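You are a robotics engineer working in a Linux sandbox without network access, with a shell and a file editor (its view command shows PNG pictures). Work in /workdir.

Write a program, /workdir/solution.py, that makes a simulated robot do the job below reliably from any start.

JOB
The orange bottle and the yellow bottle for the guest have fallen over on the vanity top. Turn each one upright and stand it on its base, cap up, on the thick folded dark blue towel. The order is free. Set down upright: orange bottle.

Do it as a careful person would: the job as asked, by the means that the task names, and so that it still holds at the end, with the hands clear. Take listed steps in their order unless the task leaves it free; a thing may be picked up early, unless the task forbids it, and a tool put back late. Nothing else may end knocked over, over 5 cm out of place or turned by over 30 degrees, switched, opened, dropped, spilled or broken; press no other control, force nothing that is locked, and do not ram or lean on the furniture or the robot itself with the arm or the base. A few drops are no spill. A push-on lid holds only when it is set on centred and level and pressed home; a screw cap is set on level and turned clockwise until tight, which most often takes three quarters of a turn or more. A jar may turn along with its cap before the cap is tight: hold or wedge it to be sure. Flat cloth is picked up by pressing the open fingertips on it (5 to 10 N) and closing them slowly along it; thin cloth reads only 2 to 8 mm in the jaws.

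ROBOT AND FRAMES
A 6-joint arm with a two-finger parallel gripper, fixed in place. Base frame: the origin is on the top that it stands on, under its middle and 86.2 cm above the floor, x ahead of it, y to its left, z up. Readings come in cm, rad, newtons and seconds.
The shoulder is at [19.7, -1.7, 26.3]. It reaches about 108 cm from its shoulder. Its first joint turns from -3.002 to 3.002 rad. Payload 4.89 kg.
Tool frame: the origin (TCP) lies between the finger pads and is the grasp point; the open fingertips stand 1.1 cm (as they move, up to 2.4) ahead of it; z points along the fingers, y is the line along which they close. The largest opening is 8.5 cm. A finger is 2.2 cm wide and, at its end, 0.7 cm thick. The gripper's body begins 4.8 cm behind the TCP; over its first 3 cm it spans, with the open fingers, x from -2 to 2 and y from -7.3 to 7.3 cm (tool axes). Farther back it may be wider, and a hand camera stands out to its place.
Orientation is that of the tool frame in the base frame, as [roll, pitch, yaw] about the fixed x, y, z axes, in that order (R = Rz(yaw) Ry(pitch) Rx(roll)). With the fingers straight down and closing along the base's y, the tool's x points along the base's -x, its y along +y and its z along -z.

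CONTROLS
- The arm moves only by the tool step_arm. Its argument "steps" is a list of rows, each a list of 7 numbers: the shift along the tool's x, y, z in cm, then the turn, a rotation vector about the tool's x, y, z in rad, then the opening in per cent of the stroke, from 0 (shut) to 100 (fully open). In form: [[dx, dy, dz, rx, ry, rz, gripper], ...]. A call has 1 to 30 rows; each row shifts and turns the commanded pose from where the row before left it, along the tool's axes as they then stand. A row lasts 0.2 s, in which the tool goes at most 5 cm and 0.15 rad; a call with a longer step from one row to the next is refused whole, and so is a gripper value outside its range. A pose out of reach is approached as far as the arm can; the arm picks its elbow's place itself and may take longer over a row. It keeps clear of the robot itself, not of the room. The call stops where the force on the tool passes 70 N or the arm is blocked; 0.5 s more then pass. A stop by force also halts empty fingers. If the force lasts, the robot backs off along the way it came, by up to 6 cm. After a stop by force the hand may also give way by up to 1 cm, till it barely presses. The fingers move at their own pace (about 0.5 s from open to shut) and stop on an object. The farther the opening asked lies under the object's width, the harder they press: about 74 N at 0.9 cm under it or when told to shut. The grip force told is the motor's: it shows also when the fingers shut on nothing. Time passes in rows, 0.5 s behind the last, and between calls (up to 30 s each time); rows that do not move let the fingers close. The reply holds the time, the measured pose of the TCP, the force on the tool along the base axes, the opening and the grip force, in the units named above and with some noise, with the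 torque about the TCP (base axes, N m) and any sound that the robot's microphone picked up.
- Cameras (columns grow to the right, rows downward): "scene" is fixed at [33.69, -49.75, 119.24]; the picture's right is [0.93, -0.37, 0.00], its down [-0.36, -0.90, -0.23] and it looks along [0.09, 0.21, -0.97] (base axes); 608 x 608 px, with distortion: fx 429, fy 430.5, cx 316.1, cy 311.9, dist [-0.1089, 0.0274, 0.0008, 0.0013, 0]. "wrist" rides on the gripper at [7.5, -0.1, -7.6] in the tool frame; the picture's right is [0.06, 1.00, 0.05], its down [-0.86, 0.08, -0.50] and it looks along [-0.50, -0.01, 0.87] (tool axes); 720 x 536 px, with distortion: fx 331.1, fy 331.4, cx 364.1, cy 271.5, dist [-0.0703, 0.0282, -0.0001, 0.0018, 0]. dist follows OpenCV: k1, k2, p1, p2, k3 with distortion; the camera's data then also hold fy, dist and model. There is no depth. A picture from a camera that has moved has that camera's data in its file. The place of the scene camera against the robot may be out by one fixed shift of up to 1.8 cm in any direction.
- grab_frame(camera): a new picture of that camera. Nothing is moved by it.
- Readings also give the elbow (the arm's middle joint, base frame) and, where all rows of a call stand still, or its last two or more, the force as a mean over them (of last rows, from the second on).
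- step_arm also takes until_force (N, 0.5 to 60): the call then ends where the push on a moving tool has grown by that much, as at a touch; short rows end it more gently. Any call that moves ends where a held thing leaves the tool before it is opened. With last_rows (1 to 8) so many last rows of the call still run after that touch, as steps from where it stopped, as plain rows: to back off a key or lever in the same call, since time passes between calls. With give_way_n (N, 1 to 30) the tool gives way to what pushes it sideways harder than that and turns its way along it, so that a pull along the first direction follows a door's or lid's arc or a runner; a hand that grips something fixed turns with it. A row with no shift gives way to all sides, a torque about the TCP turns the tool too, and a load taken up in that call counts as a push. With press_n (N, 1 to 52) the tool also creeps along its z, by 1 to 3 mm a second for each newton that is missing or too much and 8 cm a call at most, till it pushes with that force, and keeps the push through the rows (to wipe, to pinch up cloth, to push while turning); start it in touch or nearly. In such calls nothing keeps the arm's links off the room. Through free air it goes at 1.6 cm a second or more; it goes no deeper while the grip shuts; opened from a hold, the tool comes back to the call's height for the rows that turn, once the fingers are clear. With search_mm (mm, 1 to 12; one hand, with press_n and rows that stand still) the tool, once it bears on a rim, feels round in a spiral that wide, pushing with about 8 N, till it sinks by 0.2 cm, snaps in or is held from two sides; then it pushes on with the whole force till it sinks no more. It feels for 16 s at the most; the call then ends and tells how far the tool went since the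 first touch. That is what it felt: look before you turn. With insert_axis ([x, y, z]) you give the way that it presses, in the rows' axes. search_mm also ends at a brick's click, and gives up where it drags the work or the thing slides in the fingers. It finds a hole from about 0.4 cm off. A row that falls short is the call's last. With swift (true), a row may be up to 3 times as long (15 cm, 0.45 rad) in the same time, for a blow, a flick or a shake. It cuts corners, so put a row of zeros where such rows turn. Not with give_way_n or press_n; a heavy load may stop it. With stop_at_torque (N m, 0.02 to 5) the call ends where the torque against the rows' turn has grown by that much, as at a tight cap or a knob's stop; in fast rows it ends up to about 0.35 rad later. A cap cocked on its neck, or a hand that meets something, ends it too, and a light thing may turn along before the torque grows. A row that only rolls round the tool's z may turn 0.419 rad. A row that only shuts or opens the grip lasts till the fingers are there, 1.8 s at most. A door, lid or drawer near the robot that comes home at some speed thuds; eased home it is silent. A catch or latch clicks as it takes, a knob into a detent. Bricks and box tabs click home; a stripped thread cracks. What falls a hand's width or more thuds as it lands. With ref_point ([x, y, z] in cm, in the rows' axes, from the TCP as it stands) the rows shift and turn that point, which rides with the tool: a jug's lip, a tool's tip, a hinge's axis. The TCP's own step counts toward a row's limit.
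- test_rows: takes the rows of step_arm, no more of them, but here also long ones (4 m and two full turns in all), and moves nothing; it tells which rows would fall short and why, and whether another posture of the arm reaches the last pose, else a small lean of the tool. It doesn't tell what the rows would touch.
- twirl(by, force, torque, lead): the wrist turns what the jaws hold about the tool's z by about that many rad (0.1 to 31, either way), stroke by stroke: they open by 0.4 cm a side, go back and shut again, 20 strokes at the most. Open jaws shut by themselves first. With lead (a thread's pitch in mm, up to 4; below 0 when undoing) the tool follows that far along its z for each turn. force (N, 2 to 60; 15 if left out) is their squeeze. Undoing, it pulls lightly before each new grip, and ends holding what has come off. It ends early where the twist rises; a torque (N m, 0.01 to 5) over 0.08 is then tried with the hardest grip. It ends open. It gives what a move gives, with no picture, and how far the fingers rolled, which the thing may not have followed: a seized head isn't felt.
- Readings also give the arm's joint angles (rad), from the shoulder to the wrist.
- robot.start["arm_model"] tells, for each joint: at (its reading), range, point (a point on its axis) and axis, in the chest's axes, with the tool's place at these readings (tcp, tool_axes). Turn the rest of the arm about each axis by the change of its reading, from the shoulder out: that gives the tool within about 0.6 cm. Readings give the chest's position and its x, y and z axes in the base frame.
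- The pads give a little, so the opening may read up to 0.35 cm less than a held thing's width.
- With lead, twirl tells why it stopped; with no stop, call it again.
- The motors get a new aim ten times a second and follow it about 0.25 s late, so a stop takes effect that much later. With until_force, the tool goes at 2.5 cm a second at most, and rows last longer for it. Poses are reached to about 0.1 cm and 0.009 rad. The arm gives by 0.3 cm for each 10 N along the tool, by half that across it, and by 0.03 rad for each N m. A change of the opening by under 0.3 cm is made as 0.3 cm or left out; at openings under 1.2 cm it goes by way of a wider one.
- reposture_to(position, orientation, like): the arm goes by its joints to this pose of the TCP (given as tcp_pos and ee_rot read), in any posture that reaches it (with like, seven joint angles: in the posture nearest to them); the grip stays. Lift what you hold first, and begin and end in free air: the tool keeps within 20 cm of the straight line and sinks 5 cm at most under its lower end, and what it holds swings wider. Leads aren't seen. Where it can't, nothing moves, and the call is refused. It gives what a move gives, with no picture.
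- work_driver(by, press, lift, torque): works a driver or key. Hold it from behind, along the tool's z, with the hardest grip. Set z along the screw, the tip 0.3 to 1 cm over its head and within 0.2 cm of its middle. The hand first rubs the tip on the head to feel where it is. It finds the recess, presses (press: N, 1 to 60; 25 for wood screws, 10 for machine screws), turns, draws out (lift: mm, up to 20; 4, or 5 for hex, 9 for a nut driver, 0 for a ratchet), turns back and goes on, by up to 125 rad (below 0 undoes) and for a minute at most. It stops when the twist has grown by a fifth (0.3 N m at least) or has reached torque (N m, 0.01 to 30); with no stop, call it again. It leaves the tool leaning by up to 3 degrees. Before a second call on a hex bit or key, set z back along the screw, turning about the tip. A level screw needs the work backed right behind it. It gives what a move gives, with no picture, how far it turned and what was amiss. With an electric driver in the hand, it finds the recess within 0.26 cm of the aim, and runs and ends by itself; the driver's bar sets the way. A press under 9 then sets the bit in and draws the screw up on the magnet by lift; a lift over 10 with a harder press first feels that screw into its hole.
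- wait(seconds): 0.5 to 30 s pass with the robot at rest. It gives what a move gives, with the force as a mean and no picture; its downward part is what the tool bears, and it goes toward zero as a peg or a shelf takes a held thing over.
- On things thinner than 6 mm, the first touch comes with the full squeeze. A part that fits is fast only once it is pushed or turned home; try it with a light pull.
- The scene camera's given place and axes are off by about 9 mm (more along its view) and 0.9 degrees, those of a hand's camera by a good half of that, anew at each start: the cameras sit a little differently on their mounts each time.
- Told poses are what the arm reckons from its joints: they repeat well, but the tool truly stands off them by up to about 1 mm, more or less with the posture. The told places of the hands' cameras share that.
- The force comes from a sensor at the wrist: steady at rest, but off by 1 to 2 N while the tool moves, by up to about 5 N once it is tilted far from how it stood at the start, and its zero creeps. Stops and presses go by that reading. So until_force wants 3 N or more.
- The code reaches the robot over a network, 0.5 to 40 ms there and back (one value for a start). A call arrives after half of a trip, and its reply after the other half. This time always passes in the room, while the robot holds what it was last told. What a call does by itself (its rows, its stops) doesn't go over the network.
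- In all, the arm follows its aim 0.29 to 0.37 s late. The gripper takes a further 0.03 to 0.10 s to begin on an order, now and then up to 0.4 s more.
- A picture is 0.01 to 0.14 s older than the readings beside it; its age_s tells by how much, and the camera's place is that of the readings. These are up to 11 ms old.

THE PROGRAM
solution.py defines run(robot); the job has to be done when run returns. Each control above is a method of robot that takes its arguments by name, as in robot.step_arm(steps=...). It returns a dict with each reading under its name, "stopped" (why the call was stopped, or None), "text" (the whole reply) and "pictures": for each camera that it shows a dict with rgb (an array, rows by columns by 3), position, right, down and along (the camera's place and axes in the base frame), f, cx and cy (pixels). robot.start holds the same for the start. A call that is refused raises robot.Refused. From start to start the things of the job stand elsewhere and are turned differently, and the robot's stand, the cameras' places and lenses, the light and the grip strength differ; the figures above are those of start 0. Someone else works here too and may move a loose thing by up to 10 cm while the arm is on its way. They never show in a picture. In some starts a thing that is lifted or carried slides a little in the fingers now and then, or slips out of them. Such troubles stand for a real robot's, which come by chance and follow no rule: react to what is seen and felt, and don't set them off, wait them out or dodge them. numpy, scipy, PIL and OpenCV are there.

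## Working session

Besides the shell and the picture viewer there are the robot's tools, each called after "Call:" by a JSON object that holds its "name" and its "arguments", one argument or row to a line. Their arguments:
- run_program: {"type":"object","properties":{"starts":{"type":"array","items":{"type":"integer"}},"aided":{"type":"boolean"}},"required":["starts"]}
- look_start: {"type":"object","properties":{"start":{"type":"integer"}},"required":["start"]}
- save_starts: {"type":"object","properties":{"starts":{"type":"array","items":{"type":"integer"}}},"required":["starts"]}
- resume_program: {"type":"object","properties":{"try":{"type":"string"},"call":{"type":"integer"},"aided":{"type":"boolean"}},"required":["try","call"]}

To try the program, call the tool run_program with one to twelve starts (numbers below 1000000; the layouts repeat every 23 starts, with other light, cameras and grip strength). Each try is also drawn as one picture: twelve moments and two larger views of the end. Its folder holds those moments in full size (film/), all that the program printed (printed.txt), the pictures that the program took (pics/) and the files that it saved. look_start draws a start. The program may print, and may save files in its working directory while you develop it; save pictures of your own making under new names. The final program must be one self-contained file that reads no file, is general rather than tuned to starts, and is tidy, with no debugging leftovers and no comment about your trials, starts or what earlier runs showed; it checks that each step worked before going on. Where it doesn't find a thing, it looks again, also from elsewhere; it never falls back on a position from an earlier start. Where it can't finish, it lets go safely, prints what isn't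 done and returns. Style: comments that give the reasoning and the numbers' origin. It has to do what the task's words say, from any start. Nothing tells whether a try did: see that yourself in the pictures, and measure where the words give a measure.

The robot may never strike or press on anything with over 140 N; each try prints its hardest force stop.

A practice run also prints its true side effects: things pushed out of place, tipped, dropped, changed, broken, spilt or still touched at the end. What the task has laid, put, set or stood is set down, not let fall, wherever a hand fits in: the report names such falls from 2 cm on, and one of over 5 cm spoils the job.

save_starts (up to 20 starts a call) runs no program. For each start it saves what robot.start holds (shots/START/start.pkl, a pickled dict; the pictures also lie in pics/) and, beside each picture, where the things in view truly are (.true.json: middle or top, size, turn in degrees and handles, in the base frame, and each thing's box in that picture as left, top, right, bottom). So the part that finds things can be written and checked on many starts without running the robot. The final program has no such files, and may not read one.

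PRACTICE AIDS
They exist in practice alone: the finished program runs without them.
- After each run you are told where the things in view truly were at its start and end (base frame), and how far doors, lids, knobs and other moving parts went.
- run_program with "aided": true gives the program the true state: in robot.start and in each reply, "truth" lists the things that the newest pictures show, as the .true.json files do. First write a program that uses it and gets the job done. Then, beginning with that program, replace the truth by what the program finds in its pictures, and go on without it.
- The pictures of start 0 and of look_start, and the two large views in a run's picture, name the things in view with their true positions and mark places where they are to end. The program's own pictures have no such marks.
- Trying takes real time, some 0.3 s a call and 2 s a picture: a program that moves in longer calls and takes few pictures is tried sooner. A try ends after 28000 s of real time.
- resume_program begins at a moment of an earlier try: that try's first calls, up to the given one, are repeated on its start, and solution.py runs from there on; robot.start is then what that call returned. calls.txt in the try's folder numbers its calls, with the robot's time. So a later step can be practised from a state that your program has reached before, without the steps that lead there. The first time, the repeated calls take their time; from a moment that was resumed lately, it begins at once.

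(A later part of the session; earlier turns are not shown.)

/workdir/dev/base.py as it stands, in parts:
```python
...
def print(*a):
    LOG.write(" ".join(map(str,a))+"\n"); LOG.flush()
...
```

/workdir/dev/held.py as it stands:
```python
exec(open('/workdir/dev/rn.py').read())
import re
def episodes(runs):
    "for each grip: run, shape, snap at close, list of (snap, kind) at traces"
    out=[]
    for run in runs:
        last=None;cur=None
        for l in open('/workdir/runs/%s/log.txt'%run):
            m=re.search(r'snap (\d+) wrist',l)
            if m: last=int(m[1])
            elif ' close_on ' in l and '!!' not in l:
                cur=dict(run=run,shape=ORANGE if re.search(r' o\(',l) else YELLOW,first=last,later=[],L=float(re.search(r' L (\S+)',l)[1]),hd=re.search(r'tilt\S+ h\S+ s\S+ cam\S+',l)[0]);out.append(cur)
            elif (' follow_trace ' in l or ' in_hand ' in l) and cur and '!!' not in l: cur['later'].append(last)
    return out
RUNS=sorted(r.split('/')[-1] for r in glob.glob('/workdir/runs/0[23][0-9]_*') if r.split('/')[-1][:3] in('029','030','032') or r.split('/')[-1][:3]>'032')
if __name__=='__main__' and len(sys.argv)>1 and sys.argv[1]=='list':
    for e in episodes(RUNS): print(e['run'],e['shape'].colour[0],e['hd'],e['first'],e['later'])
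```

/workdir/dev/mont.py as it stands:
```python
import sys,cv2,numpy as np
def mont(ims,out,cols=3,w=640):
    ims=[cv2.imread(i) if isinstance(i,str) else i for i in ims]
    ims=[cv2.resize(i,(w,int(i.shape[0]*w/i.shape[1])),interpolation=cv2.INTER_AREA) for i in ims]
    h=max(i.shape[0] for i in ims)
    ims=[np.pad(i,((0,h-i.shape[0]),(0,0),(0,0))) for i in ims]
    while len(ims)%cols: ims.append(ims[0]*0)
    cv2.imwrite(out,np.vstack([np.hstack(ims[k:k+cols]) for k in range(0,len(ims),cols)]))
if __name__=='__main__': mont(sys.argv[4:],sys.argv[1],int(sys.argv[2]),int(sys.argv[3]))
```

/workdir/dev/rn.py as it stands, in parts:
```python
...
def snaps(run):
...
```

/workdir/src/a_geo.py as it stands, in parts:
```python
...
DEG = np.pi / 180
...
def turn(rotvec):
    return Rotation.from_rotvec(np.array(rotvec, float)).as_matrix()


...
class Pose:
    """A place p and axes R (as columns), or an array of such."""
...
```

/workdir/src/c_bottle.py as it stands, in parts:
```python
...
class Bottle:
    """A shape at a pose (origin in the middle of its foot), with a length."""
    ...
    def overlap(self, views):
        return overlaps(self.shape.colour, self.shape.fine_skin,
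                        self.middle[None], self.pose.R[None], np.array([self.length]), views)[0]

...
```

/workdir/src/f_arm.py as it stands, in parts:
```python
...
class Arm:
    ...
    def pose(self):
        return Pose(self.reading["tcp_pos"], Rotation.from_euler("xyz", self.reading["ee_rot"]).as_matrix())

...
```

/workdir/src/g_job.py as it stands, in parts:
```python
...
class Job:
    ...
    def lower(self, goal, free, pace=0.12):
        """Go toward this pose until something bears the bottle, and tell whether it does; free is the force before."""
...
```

```bash
cd /workdir && cat src/c_bottle.py; cat dev/t27.py dev/t33.py dev/rn.py
```

```text
# ----------------------------------------------------------------- bottles

class Shape:
    """A flattened bottle of unit length (foot to the flip lid's seam): z is its axis, x its wide side.

    profile: rows of height, half width, half thickness and squareness of the
    section (2 is an ellipse). labels: for the +y and the -y face, the lower
    and upper end of the white label and the part of the width that it covers.
    """

    def __init__(self, colour, usual_length, profile, labels, coloured_up_to):
        self.colour, self.usual_length = colour, usual_length
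        profile = np.array(profile)
        self.section = PchipInterpolator(profile[:, 0], profile[:, 1:])
        self.top = profile[-1, 0]
        heights = np.unique(np.concatenate([profile[:, 0], np.arange(0.05, self.top, 0.025)]).round(3))
        angles = np.linspace(0, 2 * np.pi, 48, endpoint=False)
        self.rings = np.array([self.surface(h, angles) for h in heights])
        self.normals = np.array([self.normal(h, angles) for h in heights])
        # The rims are listed twice, the second time with the normal of the end face.
        self.rings = np.concatenate([self.rings[:1], self.rings, self.rings[-1:]])
        self.normals = np.concatenate([0 * self.normals[:1] - UP, self.normals, 0 * self.normals[:1] + UP])
        x, y, z = np.moveaxis(self.rings, 2, 0)
        self.coloured = z <= coloured_up_to
        borders = []
        for face, (low, high, part) in zip((1, -1), labels):
            self.coloured &= ~((y * face > 0) & (z > low) & (z < high) & (np.abs(x) < part * x.max(1, keepdims=True)))
            edge = np.arccos(part ** (self.section(0.3)[2] / 2))
            borders += [(h, face * a, face * way, 0) for h in np.arange(low + 0.03, high - 0.02, 0.04)
                        for a, way in ((edge, 1), (np.pi - edge, -1))]
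            borders += [(high, face * a, 0, -1) for a in np.linspace(edge + 0.2, np.pi - edge - 0.2, 9)]
        # Points where label or cap begin: place, surface normal, and the way out of the colour.
        borders = [(self.surface(h, a), self.normal(h, a),
                    unit(self.surface(h + 0.01 * dh, a + 0.01 * da) - self.surface(h, a))) for h, a, da, dh in borders]
        if coloured_up_to < self.top:
            borders += [(self.surface(0.92, a), heading(a), UP) for a in angles]
        self.borders = np.array(borders)
        self.coarse_skin, self.fine_skin = self.skin(13, 12), self.skin(42, 48)

    def skin(self, rows, columns):
        """The coloured patches of the surface: their places, and normals as long as their areas."""
        angles = np.linspace(0, 2 * np.pi, columns, endpoint=False)
        corners = np.array([self.surface(h, angles) for h in np.linspace(0, self.top, rows + 1)])
        corners = np.concatenate([corners[:1] * UP, corners, corners[-1:] * UP])
        beside = np.roll(corners, -1, 1)
        places = (corners[:-1] + corners[1:] + beside[:-1] + beside[1:]).reshape(-1, 3) / 4
        areas = np.cross(beside[1:] - corners[:-1], corners[1:] - beside[:-1]).reshape(-1, 3) / 2
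        coloured = self.coloured.ravel()[cKDTree(self.rings.reshape(-1, 3)).query(places)[1]]
        return places[coloured], areas[coloured]

    def surface(self, height, angle):
        a, b, squareness = self.section(height)
        c, s = np.cos(angle), np.sin(angle)
        return np.stack([a * np.sign(c) * np.abs(c) ** (2 / squareness),
                         b * np.sign(s) * np.abs(s) ** (2 / squareness), height + 0 * c], axis=-1)

    def normal(self, height, angle):
        around = self.surface(height, angle + 0.05) - self.surface(height, angle - 0.05)
        along = self.surface(min(height + 0.004, self.top), angle) - self.surface(max(height - 0.004, 0), angle)
        return unit(np.cross(around, along))


# Proportions measured from calibrated pictures of the two bottles. Their size is fitted anew each time.
ORANGE = Shape("orange", 18.0,
               [(0.0, 0.180, 0.107, 2.55), (0.02, 0.188, 0.112, 2.55), (0.15, 0.192, 0.115, 2.55),
                (0.38, 0.178, 0.109, 2.55), (0.62, 0.193, 0.116, 2.55), (0.70, 0.185, 0.111, 2.55),
                (0.80, 0.137, 0.096, 2.35), (0.90, 0.096, 0.097, 2.0), (0.915, 0.098, 0.098, 2.0),
                (0.92, 0.110, 0.110, 2.0), (1.05, 0.110, 0.110, 2.0)],
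               labels=[(0.27, 0.60, 0.91), (0.11, 0.537, 0.86)], coloured_up_to=0.913)
YELLOW = Shape("yellow", 20.0,
               [(0.0, 0.186, 0.105, 2.5), (0.02, 0.192, 0.110, 2.5), (0.38, 0.194, 0.113, 2.5),
                (0.68, 0.193, 0.112, 2.5), (0.75, 0.183, 0.103, 2.5), (0.82, 0.137, 0.091, 2.3),
                (0.90, 0.093, 0.094, 2.0), (0.915, 0.101, 0.101, 2.0),
                (0.92, 0.103, 0.103, 2.0), (1.046, 0.103, 0.103, 2.0)],
               labels=[(0.09, 0.63, 0.90), (0.11, 0.573, 0.845)], coloured_up_to=1.1)

LOOSE = [3, 3, 3, 0.4, 0.4, 0.4, 0.1]  # how far off a rough guess may be; see Bottle.fitted
NEAR = [1, 1, 0.5, 0.1, 0.1, 0.2, 0.01]  # and one from a moment ago
FINE = (0.7, 0.5, 0.4, 0.3, 0.3)  # how far from the outline a good guess looks for edges, round by round
GOOD_MATCH = 0.6  # the bottles reach 0.75 and more, other things of their colour stay under 0.5
FAIR_MATCH = 0.45  # enough where a bottle is expected, though it be shaded or partly hidden


class Bottle:
    """A shape at a pose (origin in the middle of its foot), with a length."""

    def __init__(self, shape, pose, length):
        self.shape, self.pose, self.length = shape, pose, length

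    @property
    def axis(self):
        return self.pose.R[:, 2]

    @property
    def lean(self):
        return np.arccos(np.clip(self.axis[2], -1, 1))

    @property
    def middle(self):
        return self.on_axis(0.5)

    def on_axis(self, height):
        return self.pose.p + self.axis * height * self.length

    def at(self, pose):
        return Bottle(self.shape, pose, self.length)

    def points(self):
        return self.pose.apply(self.shape.rings * self.length)

    def balls(self):
        """Balls (x, y, z, radius) that fill the bottle, in its own frame."""
        body = [(x, 0, h, 0.115) for x in (-0.08, 0.08) for h in np.linspace(0.08, 0.7, 6)]
        return np.array(body + [(0, 0, h, 0.115) for h in (0.83, 0.96)]) * self.length

    def gap_to(self, other):
        """How far foot or cap are from those of another pose of this bottle."""
        return max(np.linalg.norm(self.on_axis(h) - other.on_axis(h)) for h in (0, 1))

    def silhouette(self, view, margin=0.0):
        """Mask of the pixels that the bottle covers, grown by a margin."""
        uv, depth = view.project(self.pose.apply(self.shape.rings * self.length + margin * self.shape.normals))
        mask = np.zeros(view.clear.shape, np.uint8)
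        for k in np.nonzero(np.minimum(depth[1:].max(1), depth[:-1].max(1)) > 0.5)[0]:
            cv2.fillConvexPoly(mask, cv2.convexHull(uv[k:k + 2][depth[k:k + 2] > 0.5].round().astype(np.int32)), 1)
        return mask

    def outline(self, view):
        """Points where the colour should end in a view, with the outward direction in the picture."""
        shape, points = self.shape, self.points()
        normals = shape.normals @ self.pose.R.T
        facing = (normals * unit(view.pose.p - points)).sum(2)
        places, ways = [], []
        for along in (0, 1):  # the contour runs where the surface turns away from the camera
            ahead = [np.roll(a, -1, along) for a in (facing, points, normals, shape.coloured)]
            crossed = (facing * ahead[0] < 0) & shape.coloured & ahead[3]
            crossed[-1] = False
            part = (facing[crossed] / (facing[crossed] - ahead[0][crossed]))[:, None]
            places.append(points[crossed] * (1 - part) + ahead[1][crossed] * part)
            ways.append(normals[crossed] * (1 - part) + ahead[2][crossed] * part)
        contour = sum(map(len, places))
        border = self.pose.apply(shape.borders[:, 0] * self.length)
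        shown = ((shape.borders[:, 1] @ self.pose.R.T) * unit(view.pose.p - border)).sum(1) > 0
        places = np.concatenate(places + [border[shown]])
        ways = np.concatenate(ways + [shape.borders[shown, 2] @ self.pose.R.T])
        uv, depth = view.project(places)
        outward = unit(view.project(places + 0.01 * ways)[0] - uv)
        hidden = (view.sample(self.silhouette(view), uv + 2.5 * outward) > 0.5) & (np.arange(len(uv)) < contour)
        # A strip of colour under 5 pixels wide, as beside a label, is lost in the blur.
        apart = uv[None] - uv[:, None]
        inward, sideways = -(apart * outward[:, None]).sum(2), (apart * outward[:, None, ::-1]) @ [1, -1]
        spacing = 0.03 * self.length * view.K[0, 0] / np.maximum(depth, 1)[:, None]
        thin = ((outward @ outward.T < -0.5) & (np.abs(inward) < 5) & (np.abs(sideways) < spacing)).any(1)
        keep = view.shows(uv + 3 * outward, depth) & view.shows(uv - 3 * outward, depth) & ~hidden & ~thin
        return places[keep], uv[keep], depth[keep], outward[keep]

    def misses(self, view, reach):
        """The outline, and how many pixels outward of it the colour really ends (NaN: not within reach cm)."""
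        places, uv, depth, outward = self.outline(view)
        span = np.clip(reach * view.K[0, 0] / depth, 2.0, 90.0)
        steps = np.linspace(-1, 1, 31) * span[:, None]
        along = uv[:, None] + steps[..., None] * outward[:, None]
        colour = view.sample(view.colour(self.shape.colour), along) - 0.5
        ends = (colour[:, :-1] > 0) & (colour[:, 1:] <= 0) & view.shows(along[:, 1:], depth[:, None])
        k = np.where(ends, np.abs(steps[:, :-1] + steps[:, 1:]), np.inf).argmin(1)
        rows = np.arange(len(k))
        inside, outside = colour[rows, k], colour[rows, k + 1]
        miss = steps[rows, k] + inside / np.maximum(inside - outside, 1e-6) * span / 15
        return places, uv, depth, outward, np.where(ends.any(1), miss, np.nan)

    def match(self, views, within=0.25):
        """The part of the outline that these views confirm."""
        found = [hit for view in views for hit in np.isfinite(self.misses(view, within)[-1])]
        return sum(found) / (len(found) + 5)

    def overlap(self, views):
        return overlaps(self.shape.colour, self.shape.fine_skin,
                        self.middle[None], self.pose.R[None], np.array([self.length]), views)[0]

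    def fitted(self, views, spread, axes=np.eye(3), reaches=(1.5, 1.0, 1.0) + FINE):
        """The pose and length near these that best fit the outline to the views.

        spread tells how far off they may be: shift and turn along the given
        axes, then the length's relative error.
        """
        trust = np.zeros((7, 7))
        trust[:3, :3] = trust[3:6, 3:6] = axes.T
        trust[6, 6] = 1
        trust /= np.array(spread)[:, None]
        bottle = self
        for reach in reaches:
            drift = np.concatenate([bottle.middle - self.middle, turn_vector(bottle.pose.R @ self.pose.R.T),
                                    [np.log(bottle.length / self.length)]])
            rows, values = [trust], [-trust @ drift]
            for view in views:
                places, uv, depth, outward, miss = bottle.misses(view, reach)
                # A point's shift along this direction is what moves the outline outward.
                flat = view.local_rays(uv)[:, :2]
                across = np.column_stack([outward, -(outward * flat).sum(1)]) @ view.pose.R.T
                pixel = depth / view.K[0, 0]
                error = 2 * np.hypot(0.7 * pixel, 0.04)  # doubled, as neighbours err alike
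                weight = 1 / error / np.sqrt(1 + (miss * pixel / np.maximum(0.3 * reach, pixel)) ** 2)
                arm = places - bottle.middle
                found = np.isfinite(miss)
                rows.append((np.column_stack([across, np.cross(arm, across), (arm * across).sum(1)])
                             * weight[:, None])[found])
                values.append((miss * pixel * weight)[found])
            step = np.linalg.lstsq(np.concatenate(rows), np.concatenate(values), rcond=None)[0]
            R, length = turn(step[3:6]) @ bottle.pose.R, bottle.length * np.exp(np.clip(step[6], -0.2, 0.2))
            bottle = Bottle(self.shape, Pose(bottle.middle + step[:3] - 0.5 * length * R[:, 2], R), length)
        return bottle

    def confirmed(self, views):
        """This bottle as the views show it, or None if it is not about where it was."""
        seen = self.fitted(views, NEAR)
        return seen if seen.gap_to(self) < 2.0 and seen.match(views) > FAIR_MATCH else None

    def traced(self, view, reach=0.4):
        """This bottle, outlined by just the edges that this view shows, so that even a small move of it is seen."""
        _, uv, depth, outward, miss = self.misses(view, reach)
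        places = view.pose.apply(view.local_rays(uv + miss[:, None] * outward) * depth[:, None])
        marks = np.stack([(places - self.pose.p) / self.length, unit(view.pose.p - places),
                          outward @ view.pose.R.T[:2]], axis=1)
        shape = copy.copy(self.shape)
        shape.coloured, shape.borders = np.zeros_like(shape.coloured), marks[np.isfinite(miss)] @ self.pose.R
        return Bottle(shape, self.pose, self.length)


def overlaps(colour, skin, middles, axes, lengths, views):
    """For many guessed bottles: how much of their colour the views confirm, less what they deny (cm2 a view)."""
    places, areas = skin
    points = middles[:, None] + (places - 0.5 * UP) @ axes.transpose(0, 2, 1) * lengths[:, None, None]
    areas = areas @ axes.transpose(0, 2, 1) * lengths[:, None, None] ** 2
    total = np.zeros(len(middles))
    for view in views:
        uv, _ = view.project(points)
        vote = view.sample((2 * view.colour(colour).astype(np.int8) - 1) * view.clear, uv)
        total += (vote * np.maximum((areas * unit(view.pose.p - points)).sum(2), 0)).sum(1)
    return total / len(views)


def colour_clumps(colour, views, grid):
    """The largest clumps of grid points that have this colour in most of the views showing them."""
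    shown, coloured = np.zeros(grid.shape[:3]), np.zeros(grid.shape[:3])
    for view in views:
        uv, depth = view.project(grid)
        shows = view.shows(uv, depth)
        shown += shows
        coloured += shows * view.sample(cv2.dilate(view.colour(colour), np.ones((5, 5), np.uint8)), uv)
    clumps, count = ndimage.label((coloured > 1.5) & (coloured > 0.7 * shown), np.ones((3, 3, 3)))
    weights = ndimage.sum(coloured ** 2, clumps, np.arange(1, count + 1))
    return [grid[clumps == k + 1] for k in np.argsort(-weights)[:5]]


def nearest_views(views, place, count):
    seeing = [view for view in views if view.shows(*view.project(place[None]))[0]]
    return sorted(seeing, key=lambda view: np.linalg.norm(view.pose.p - place))[:count]


def guess_bottle(shape, clump, views):
    """A rough pose for a bottle at a clump of colour: many random poses, the best of which are varied ever less."""
    random, count = np.random.default_rng(0), 4000
    tilts = random.choice([0, np.pi / 2, np.pi / 2], count) + random.normal(0, 0.25, count)  # standing or lying
    angles = np.column_stack([random.uniform(0, 2 * np.pi, count), tilts, random.uniform(0, 2 * np.pi, count)])
    axes = Rotation.from_euler("ZYZ", angles).as_matrix()
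    lengths = shape.usual_length * random.uniform(0.87, 1.13, count)
    middles = random.choice(clump, count) + axes[:, :, 2] * (random.uniform(-0.4, 0.5, count) * lengths)[:, None]
    for spread in (1.2, 1.0, 0.8, 0.6, 0.4, 0.3):
        best = np.repeat(np.argsort(-overlaps(shape.colour, shape.coarse_skin, middles, axes, lengths, views))[:40], 20)
        noise = random.normal(0, spread, (len(best), 7))
        noise[::20] = 0
        middles = middles[best] + noise[:, :3] * [0.7, 0.7, 1.2]
        axes = axes[best] @ Rotation.from_rotvec(noise[:, 3:6] * [0.12, 0.12, 0.4]).as_matrix()
        lengths = np.clip(lengths[best] + 0.6 * noise[:, 6], 0.8 * shape.usual_length, 1.2 * shape.usual_length)
    scores = overlaps(shape.colour, shape.coarse_skin, middles, axes, lengths, views)
    k = scores.argmax()
    return middles[k], axes[k], lengths[k], scores[k]


def find_bottle(shape, views, grid):
    """The bottle of this shape that the views show among the grid's points, or None."""
    found = []
    for clump in colour_clumps(shape.colour, views, grid):
        if any(np.linalg.norm(clump.mean(0) - bottle.middle) < 0.5 * bottle.length for _, bottle in found):
            continue
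        near = nearest_views(views, clump.mean(0), 4)
        if len(near) < 2:
            continue
        middle, axes, length, overlap = guess_bottle(shape, clump, near)
        if overlap < 12:
            continue
        # A bottle looks much the same end for end or rolled over, so each of these is fitted too.
        fits = []
        for flip, roll in itertools.product((0, np.pi), np.arange(6) * np.pi / 3):
            R = axes @ turn([flip, 0, 0]) @ turn([0, 0, roll])
            fits.append(Bottle(shape, Pose(middle - 0.5 * length * R[:, 2], R), length))
        for keep, reaches in ((4, (2.0, 1.5, 1.0, 0.7)), (1, (1.5, 1.0, 1.0) + FINE)):
            fits = [fit.fitted(near, LOOSE, reaches=reaches) for fit in fits]
            fits = sorted(fits, key=lambda fit: -fit.overlap(near) * fit.match(near))[:keep]
        best = fits[0]
        match, overlap = best.match(near), best.overlap(near)
        if 0.78 < best.length / shape.usual_length < 1.22 and match > GOOD_MATCH and overlap > 12:
            found.append((match * overlap, best))
    return max(found, key=lambda entry: entry[0])[1] if found else None
exec(open('dev/rn.py').read())
ims=[]
for a in sys.argv[1:]:
  run,c,ns=a.split(':');get,n=snaps(run);sh=ORANGE if c=='o' else YELLOW
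  for k in map(int,ns.split(',')):
    v=get(k);im=v.rgb[:,:,::-1].copy();b=tb(v.T,sh)
    im[~v.clear]//=2
    cv2.drawContours(im,cv2.findContours(v.colour(sh.colour),cv2.RETR_LIST,cv2.CHAIN_APPROX_NONE)[0],-1,(255,0,255),2)
    if b:
        for u in b.outline(v)[1]: cv2.circle(im,tuple(map(int,u)),4,(0,255,0),-1)
    cv2.putText(im,'%s %d'%(run,k),(10,40),0,1,(0,0,255),2);ims.append(im)
mont(ims,'tmp/a.png',4,400)
src=open('/workdir/dev/t31.py').read().split("def track")[0];exec(src)
for f in ('f_arm','g_job'): exec(open('/workdir/src/%s.py'%f).read())
for e,v0,b0,later in cases():
    if len(sys.argv)>1 and e['run'][:3]<sys.argv[1]: continue
    if not later: continue
    big=max((d for _,_,d in later),key=lambda d:np.abs(d*[.2,1,1]).max())
    L=Load(b0,v0,4);h0=hd(b0,v0.tool);er=[]
    for k,v,d in later: L.track(v);er.append(hd(L.held_by(v.tool),v.tool)-h0-d)
    er=np.array(er);w=er[np.abs(er).argmax(0),range(3)];m=b0.misses(v0,.4)[-1]
    if np.abs(w*[.2,1,1]).max()>.3 or np.isfinite(m).mean()<.6: print('%-6s'%e['run'][1:].replace('_start','_'),e['first'],e['shape'].colour[0],'lie' if b0.lean>.5 else 'UP ',e['hd'].split()[0][4:6],e['hd'][-2],'true %3.0f %4.1f %4.1f'%tuple(big),' | %4.1f %4.1f %4.1f'%tuple(w),'found %d/%d'%(np.isfinite(m).sum(),len(m)))
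exec(open('/workdir/dev/data.py').read())
NAMES={'orange':'shower gel bottle','yellow':'junior shampoo bottle'}
def snaps(run):
    d='/workdir/runs/'+run;rs=sorted(glob.glob(d+'/room*.pkl'))
    seat=Pose(*pickle.load(open(rs[0],'rb'))['seat']) if rs else Pose(np.zeros(3),np.eye(3))
    def get(n):
        r=pickle.load(open(d+'/snap%03d.pkl'%n,'rb'));rd=r['reading'];tool=Pose(rd['tcp_pos'],Rotation.from_euler('xyz',rd['ee_rot']).as_matrix())
        if 'wrist' in r['pictures']: v=View(r['pictures']['wrist'],tool,rd['gripper_width']);v.pose=v.told@seat
        else: v=View(r['pictures']['scene']);v.tool=tool
        v.T={t['name']:t for t in r.get('truth') or []};v.rd=rd;return v
    return get,len(glob.glob(d+'/snap*.pkl'))
def tb(T,sh):
    n=NAMES[sh.colour]
    if n not in T or n+' flip lid' not in T: return None
    b=T[n];l=T[n+' flip lid'];c=np.array(b['centre']);z=unit(np.array(l['centre'])-c)
    return Bottle(sh,Pose(c-z*b['size'][2]/2,axes_from(z,np.array(l['axis']))),b['size'][2])
```

```bash
cd /workdir && sed -n 1,135p src/b_view.py; python dev/held.py list | grep -E "034_start(13|7|6) " | cut -c1-110
```

```text
# ---------------------------------------------------------------- pictures

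def finger_tip(width):
    """How far the fingertips stand ahead of the TCP: they swing from 2.4 (shut) to 1.1 (open)."""
    return 2.4 - 1.3 * (width / OPEN) ** 2


def finger_boxes(width):
    """Corners (low, high) of boxes round the +y finger in the tool frame, at an opening."""
    inner, tip = width / 2, finger_tip(width)
    return [((-1.1, inner, tip - 3.8), (1.1, inner + 0.9, tip)),
            ((-1.4, inner, tip - 5.9), (1.4, inner + 2.6, tip - 3.6)),
            ((-2.0, 0.0, -8.0), (2.0, 6.3 + width / 8.5, -4.8))]


class View:
    """A picture freed of lens distortion, with its camera's pose and colour maps."""

    def __init__(self, picture, tool=None, width=None):
        rgb = np.ascontiguousarray(picture["rgb"], np.uint8)
        lens = np.array([[picture["f"], 0, picture["cx"]],
                         [0, picture.get("fy", picture["f"]), picture["cy"]], [0, 0, 1]], float)
        border = 20  # straightening the barrel distortion pushes the rim outward
        self.K = lens + [[0, 0, border], [0, 0, border], [0, 0, 0]]
        self.size = (rgb.shape[1] + 2 * border, rgb.shape[0] + 2 * border)
        dist = np.asarray(picture.get("dist", np.zeros(5)), float)
        mx, my = cv2.initUndistortRectifyMap(lens, dist, None, self.K, self.size, cv2.CV_32FC1)
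        self.rgb = cv2.remap(rgb, mx, my, cv2.INTER_CUBIC, borderMode=cv2.BORDER_REPLICATE)
        self.framed = ((mx > 2) & (my > 2) & (mx < rgb.shape[1] - 3) & (my < rgb.shape[0] - 3)).astype(np.uint8)
        clear = self.framed.copy()
        self.told = Pose(picture["position"], axes_from(picture["along"], np.asarray(picture["right"], float)))
        self.pose = self.told
        self.tool = tool
        if tool is not None:
            self._blank_fingers(clear, width)
        self.clear = clear > 0  # pixels that show the room
        self._maps = {}

    def _blank_fingers(self, clear, width):
        """The fingers are the dark, grey pixels near where the fingers must be."""
        near = np.zeros_like(clear)
        for (low, high), sign in itertools.product(finger_boxes(width), (1, -1)):
            corners = np.array(list(itertools.product(*zip(np.subtract(low, 0.7), np.add(high, 0.7)))))
            uv, depth = self.project(self.tool.apply(corners * [1, sign, 1]))
            cv2.fillConvexPoly(near, cv2.convexHull(uv[depth > 0.3].astype(np.int32)), 1)
        smooth = cv2.blur(self.rgb, (3, 3)).astype(int)
        grey = (np.ptp(smooth, axis=2) < 0.3 * smooth.max(2) + 8) & (smooth.max(2) < 110)
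        fingers = cv2.morphologyEx(near * grey, cv2.MORPH_OPEN, np.ones((7, 7), np.uint8))  # not cords or shadows
        fingers = cv2.morphologyEx(fingers, cv2.MORPH_CLOSE, np.ones((31, 31), np.uint8))  # with the pads' light edges
        clear[cv2.dilate(fingers, np.ones((7, 7), np.uint8)) > 0] = 0

    def without(self, bottles):
        """This view, less what these bottles hide."""
        view = copy.copy(self)
        for bottle in bottles:
            view.clear = view.clear & (bottle.silhouette(self, 0.4) == 0)
        return view

    def project(self, points):
        local = (points - self.pose.p) @ self.pose.R
        depth = local[..., 2]
        return local[..., :2] / np.maximum(depth, 0.3)[..., None] * self.K[[0, 1], [0, 1]] + self.K[:2, 2], depth

    def local_rays(self, uv):
        flat = (np.asarray(uv, float) - self.K[:2, 2]) / self.K[[0, 1], [0, 1]]
        return np.concatenate([flat, np.ones_like(flat[..., :1])], axis=-1)

    def at_height(self, uv, z):
        """Where the rays through these pixels meet the level z."""
        rays = self.local_rays(uv) @ self.pose.R.T
        return self.pose.p + rays * ((z - self.pose.p[2]) / np.minimum(rays[..., 2], -1e-3))[..., None]

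    def sample(self, image, uv):
        """The image at these pixels, interpolated; zero outside the picture."""
        return ndimage.map_coordinates(image, [uv[..., 1], uv[..., 0]], order=1, output=np.float32)

    def shows(self, uv, depth):
        shown = self.sample(self.clear.view(np.uint8), uv) > 0.99
        if self.tool is not None and depth.size and depth.min() < 10:
            # The fingers hide neither what is on the camera's side of them nor the middle of their gap.
            x, y, z = np.moveaxis((self.tool.inverse() @ self.pose).apply(self.local_rays(uv) * depth[..., None]), -1, 0)
            shown |= ((x > 2) | ((np.abs(y) < 1.2) & (z > -4))) & (depth < 10) & (self.sample(self.framed, uv) > 0.99)
        return shown & (depth > 1.5)

    def balanced(self):
        """The picture with the colour cast taken out; the white top comes to about 1."""
        if "balanced" not in self._maps:
            rgb = cv2.GaussianBlur(self.rgb.astype(np.float32), (0, 0), 0.8)
            some = rgb[::4, ::4][self.clear[::4, ::4]]
            some = some[(np.ptp(some, axis=1) < 0.3 * some.max(1)) & (some.max(1) < 250)]
            white = np.full(3, 160.0)
            if len(some) > 100:
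                white = np.median(some[some.min(1) >= np.percentile(some.min(1), 75)], axis=0)
            self._maps["balanced"] = (rgb / np.maximum(white, 20)).astype(np.float32)
        return self._maps["balanced"]

    def colour(self, name):
        """Mask of the pixels that have one of HUES."""
        if name not in self._maps:
            hue, saturation, value = cv2.split(cv2.cvtColor(self.balanced(), cv2.COLOR_RGB2HSV))
            low, high = HUES[name]
            chroma = saturation * value * ((hue > low) & (hue < high) & (saturation > PALE))
            # A blurred edge lies where the colour has fallen to half, whatever is behind it.
            mask = (chroma > 0.045) & (chroma > 0.5 * cv2.dilate(chroma, np.ones((5, 5), np.uint8)))
            mask = cv2.morphologyEx(mask.astype(np.uint8), cv2.MORPH_OPEN, np.ones((3, 3), np.uint8))
            count, patches = cv2.connectedComponents(mask)
            vivid = np.bincount(patches[(saturation > VIVID) & (chroma > 0.09) & (mask > 0)], minlength=count)
            self._maps[name] = (vivid > 0.1 * np.bincount(patches.ravel()))[patches].astype(np.uint8)
        return self._maps[name]

    def blueness(self):
        """The saturation of blue pixels, zero for all others."""
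        hue, saturation, value = cv2.split(cv2.cvtColor(self.balanced(), cv2.COLOR_RGB2HSV))
        return saturation * ((hue > 205) & (hue < 240) & (value > 0.1))

    def whiteness(self):
        """Mask of the pixels that may be the bare top, lit or in shade."""
        _, saturation, value = cv2.split(cv2.cvtColor(self.balanced(), cv2.COLOR_RGB2HSV))
        return cv2.erode(((saturation < 0.2) & (value > 0.4)).astype(np.uint8), np.ones((3, 3), np.uint8))


# As measured in balanced pictures: the bottles' hues (degrees) and their least
# saturation, face on and at their rims, which mirror the white top.
HUES = {"orange": (8, 37), "yellow": (40, 66)}
VIVID, PALE = 0.55, 0.25


def calibrate(views):
    """The small pose by which the hand camera sits off its told place.

    Rays to one feature from two survey poses meet only if the camera's seat is
    right, and the hand is turned differently for each picture.
    """
    sift, matcher = cv2.SIFT_create(1200, contrastThreshold=0.015), cv2.BFMatcher()
034_start13 o tilt11.1 h0.416 s0.54 cam+1 13 [14]
034_start13 o tilt10.0 h0.416 s0.77 cam+1 20 [21]
034_start13 o tilt10.1 h0.415 s0.44 cam+1 27 [28, 29, 30, 31, 32]
034_start13 y tilt19.8 h0.675 s0.06 cam-1 38 [39, 40, 41, 42]
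034_start13 y tilt10.3 h0.763 s-0.04 cam+1 48 [49]
034_start13 y tilt9.9 h0.761 s-0.03 cam+1 55 [56, 57, 58, 59, 60, 61, 62]
034_start13 y tilt10.0 h0.726 s-0.35 cam+1 69 [70, 71, 72, 73]
034_start13 o tilt20.1 h0.667 s-0.76 cam+1 81 [82, 83, 84, 85]
034_start6 o tilt10.6 h0.416 s0.43 cam+1 13 [14, 15, 16, 17, 18]
034_start6 o tilt20.4 h0.421 s0.56 cam+1 24 [25, 26, 27, 28, 29]
034_start6 y tilt19.6 h0.677 s-0.48 cam-1 35 [36, 37, 38, 39]
034_start6 o tilt9.7 h0.665 s-0.86 cam+1 47 [48]
034_start6 o tilt10.0 h0.666 s-0.77 cam+1 54 [55]
034_start6 o tilt9.8 h0.668 s-0.79 cam+1 61 [62]
034_start6 o tilt29.9 h0.423 s0.48 cam+1 68 [69]
034_start6 o tilt29.7 h0.418 s0.52 cam+1 75 []
034_start6 o tilt20.1 h0.419 s0.47 cam+1 81 [82]
034_start6 o tilt9.8 h0.423 s0.38 cam+1 88 []
034_start6 o tilt9.7 h0.421 s0.45 cam+1 94 [95, 96, 97, 98, 99, 100, 101]
034_start6 o tilt45.3 h0.674 s0.44 cam+1 107 [108]
034_start6 o tilt44.8 h0.673 s0.36 cam+1 114 [115]
034_start6 o tilt45.2 h0.672 s0.42 cam+1 121 [122]
034_start6 o tilt44.9 h0.667 s0.36 cam+1 128 [129]
034_start6 o tilt44.8 h0.672 s0.36 cam+1 135 [136]
034_start7 o tilt20.4 h0.417 s0.84 cam+1 18 []
034_start7 o tilt20.1 h0.424 s0.94 cam+1 24 []
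034_start7 o tilt20.2 h0.420 s0.90 cam+1 30 [31]
034_start7 o tilt10.0 h0.420 s0.85 cam+1 37 [38]
034_start7 o tilt20.3 h0.414 s0.86 cam+1 44 [45, 46, 47, 48, 49]
034_start7 o tilt9.8 h0.420 s0.46 cam+1 55 [56, 57, 58, 59, 60]
034_start7 o tilt29.8 h0.423 s0.91 cam-1 66 [67]
034_start7 o tilt39.9 h0.424 s0.94 cam+1 73 [74, 75, 76, 77, 78]
034_start7 y tilt24.9 h0.670 s-0.26 cam+1 84 [85, 86, 87, 88, 89, 90]
034_start7 y tilt38.8 h0.427 s0.91 cam-1 96 [97, 98, 99, 100, 101, 102, 103, 104, 105]
034_start7 y tilt14.7 h0.666 s-0.72 cam+1 111 [112, 113, 114, 115]
034_start7 o tilt10.0 h0.670 s-0.89 cam+1 123 [124]
034_start7 o tilt10.1 h0.672 s-0.72 cam+1 130 [131]
034_start7 o tilt25.0 h0.424 s0.88 cam+1 137 [138, 139, 140, 141, 142, 143, 144, 145, 146]
034_start7 o tilt10.1 h0.669 s-0.74 cam+1 152 [153, 154, 155, 156]
```

```bash
cd /workdir && python dev/t27.py 034_start13:o:27,29 034_start13:y:38,39,40,69,70 034_start7:y:84,86 034_start6:o:47,48 034_start7:o:131; cat dev/t31.py | head -30
```

```text
exec(open('/workdir/dev/held.py').read())
import os
def hd(b,tool):
    h=b.pose.inverse()@tool
    return np.array([np.degrees(np.arcsin(-h.R[2,2])),h.p[2],-h.p[:2]@unit(h.R[:2,2])])
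def cases():
    for e in episodes(RUNS):
        if not e['later']: continue
        get,_=snaps(e['run']);v0=get(e['first']);t0=tb(v0.T,e['shape'])
        if t0 is None: continue
        # both rolls of the true frame, as the labels differ
        opts=[Bottle(e['shape'],Pose(t0.middle-.5*e['L']*t0.axis,t0.pose.R@turn([0,0,r])),e['L']) for r in(0,np.pi)]
        b0=max(opts,key=lambda b:b.overlap([get(e['first']-1),v0]))
        later=[]
        for k in e['later']:
            v=get(k);t=tb(v.T,e['shape'])
            if v.rd['finger_force']<10: break
            if t: later.append((k,v,hd(t,v.tool)-hd(t0,v0.tool)))
        yield e,v0,b0,later
def track(mode,b0,v0,later):
    up=b0.lean<.5
    spread=[.05,.5,1,.03,.005,.02,1e-4] if up else [.05,1,.5,.15,.005,.02,1e-4]
    def fit(b,v,starts):
        ax=axes_from(b.axis,v.tool.R[:,1]);fs=[]
        for drop,ang in starts:
            T=turn(ang*v.tool.R[:,1]);g=b.at(Pose(v.tool.p+T@(b.pose.p-v.tool.p)-drop*UP,T@b.pose.R))
            f=g.fitted([v],spread,ax,reaches=(1,.7,.5,.4,.3,.3));m=f.misses(v,.15)[-1]
            fs.append((np.isfinite(m).sum()/(len(m)+10)-.1*(drop!=0 or ang!=0),f))
        return max(fs,key=lambda x:x[0])
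    starts=[(0,0),(1.5,0),(3,0),(4.5,0)] if up else [(0,0),(1.5,0),(3,0),(0,.25),(0,-.25)]
```

View /workdir/tmp/a.png

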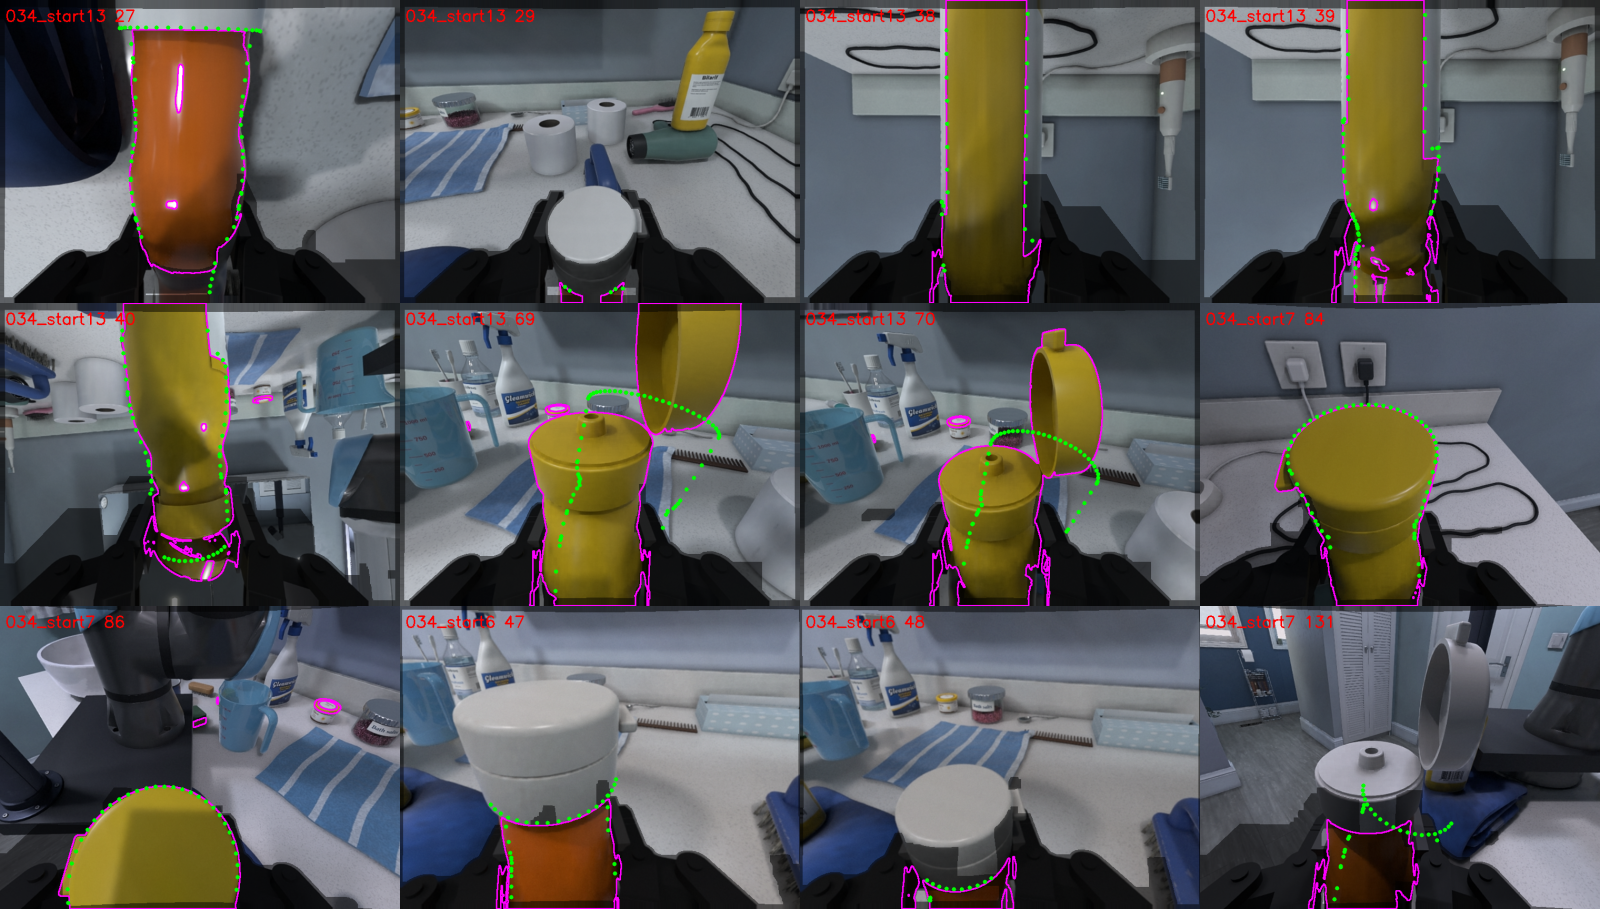

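```bash
cd /workdir
cat dev/data.py | head -20
cat > dev/t35.py <<'E'
exec(open('/workdir/dev/t31.py').read().split("def track")[0])
out=[]
for e in episodes(RUNS):
    if not e['later']: continue
    get,_=snaps(e['run']);v0=get(e['first']);sh=e['shape'];t0=tb(v0.T,sh)
    def shut(v):
        l=v.T.get(NAMES[sh.colour]+' flip lid')
        t=tb(v.T,sh)
        return t is not None and abs(t.lean/DEG-v.T[NAMES[sh.colour]]['tilt'])<2 and abs(np.linalg.norm(np.array(l['centre'])-t.middle)/t.length-.527)<.015
    if not shut(v0): print('skip',e['run'],e['first']);continue
    roll=max((0,np.pi),key=lambda r:Bottle(sh,Pose(t0.middle-.5*e['L']*t0.axis,t0.pose.R@turn([0,0,r])),e['L']).overlap([get(e['first']-1),v0]))
    def item(k,v):
        t=tb(v.T,sh);p=Pose(t.middle-.5*e['L']*t.axis,t.pose.R@turn([0,0,roll]))
        return k,p.p,p.R
    its=[item(e['first'],v0)]
    for k in e['later']:
        v=get(k)
        if v.rd['finger_force']<10 or v.rd['gripper_width']<2: break
        if shut(v): its.append(item(k,v))
    out.append(dict(run=e['run'],c=sh.colour,L=e['L'],hd=e['hd'],its=its))
pickle.dump(out,open('/workdir/tmp/holds.pkl','wb'));print(len(out),sum(len(o['its']) for o in out))
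E
python dev/t35.py | tail -15
```

```text
import glob,pickle,sys,time
for f in sorted(glob.glob('/workdir/src/[a-e]_*.py')): exec(compile(open(f).read(),f,'exec'))
sys.path.insert(0,'/workdir/dev')
from mont import mont
np.set_printoptions(precision=2,suppress=True,linewidth=170)
STARTS=[0,6,8,9,15,17,21,1]
def load(s,cal=True):
    d=f'/workdir/runs/009_start{s}'
    st=pickle.load(open(d+'/start.pkl','rb'))
    c=st['pictures']['wrist']; P=Pose(st['tcp_pos'],Rotation.from_euler('xyz',st['ee_rot']).as_matrix())
    mount=P.inverse()@View(c).pose
    W=[];S=[View(st['pictures']['scene'])];T={t['name']:t for t in st['truth']};ALL={}
    for f in sorted(glob.glob(d+'/snap*.pkl')):
        r=pickle.load(open(f,'rb'))
        for t in r['truth']: T[t['name']]=t; ALL[t['name'],round(t['centre'][0]/4),round(t['centre'][1]/4)]=t
        if 'wrist' in f:
            c=r['pictures']['wrist']; W.append(View(c,View(c).pose@mount.inverse(),8.5))
        else: S.append(View(r['pictures']['scene']))
    T['all']=list(ALL.values())
    if cal:
skip 033_start0 114
skip 033_start0 120
skip 033_start0 132
skip 034_start13 48
skip 034_start13 55
skip 034_start13 69
skip 034_start13 81
skip 034_start7 130
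skip 034_start7 137
skip 034_start7 152
134 553
```

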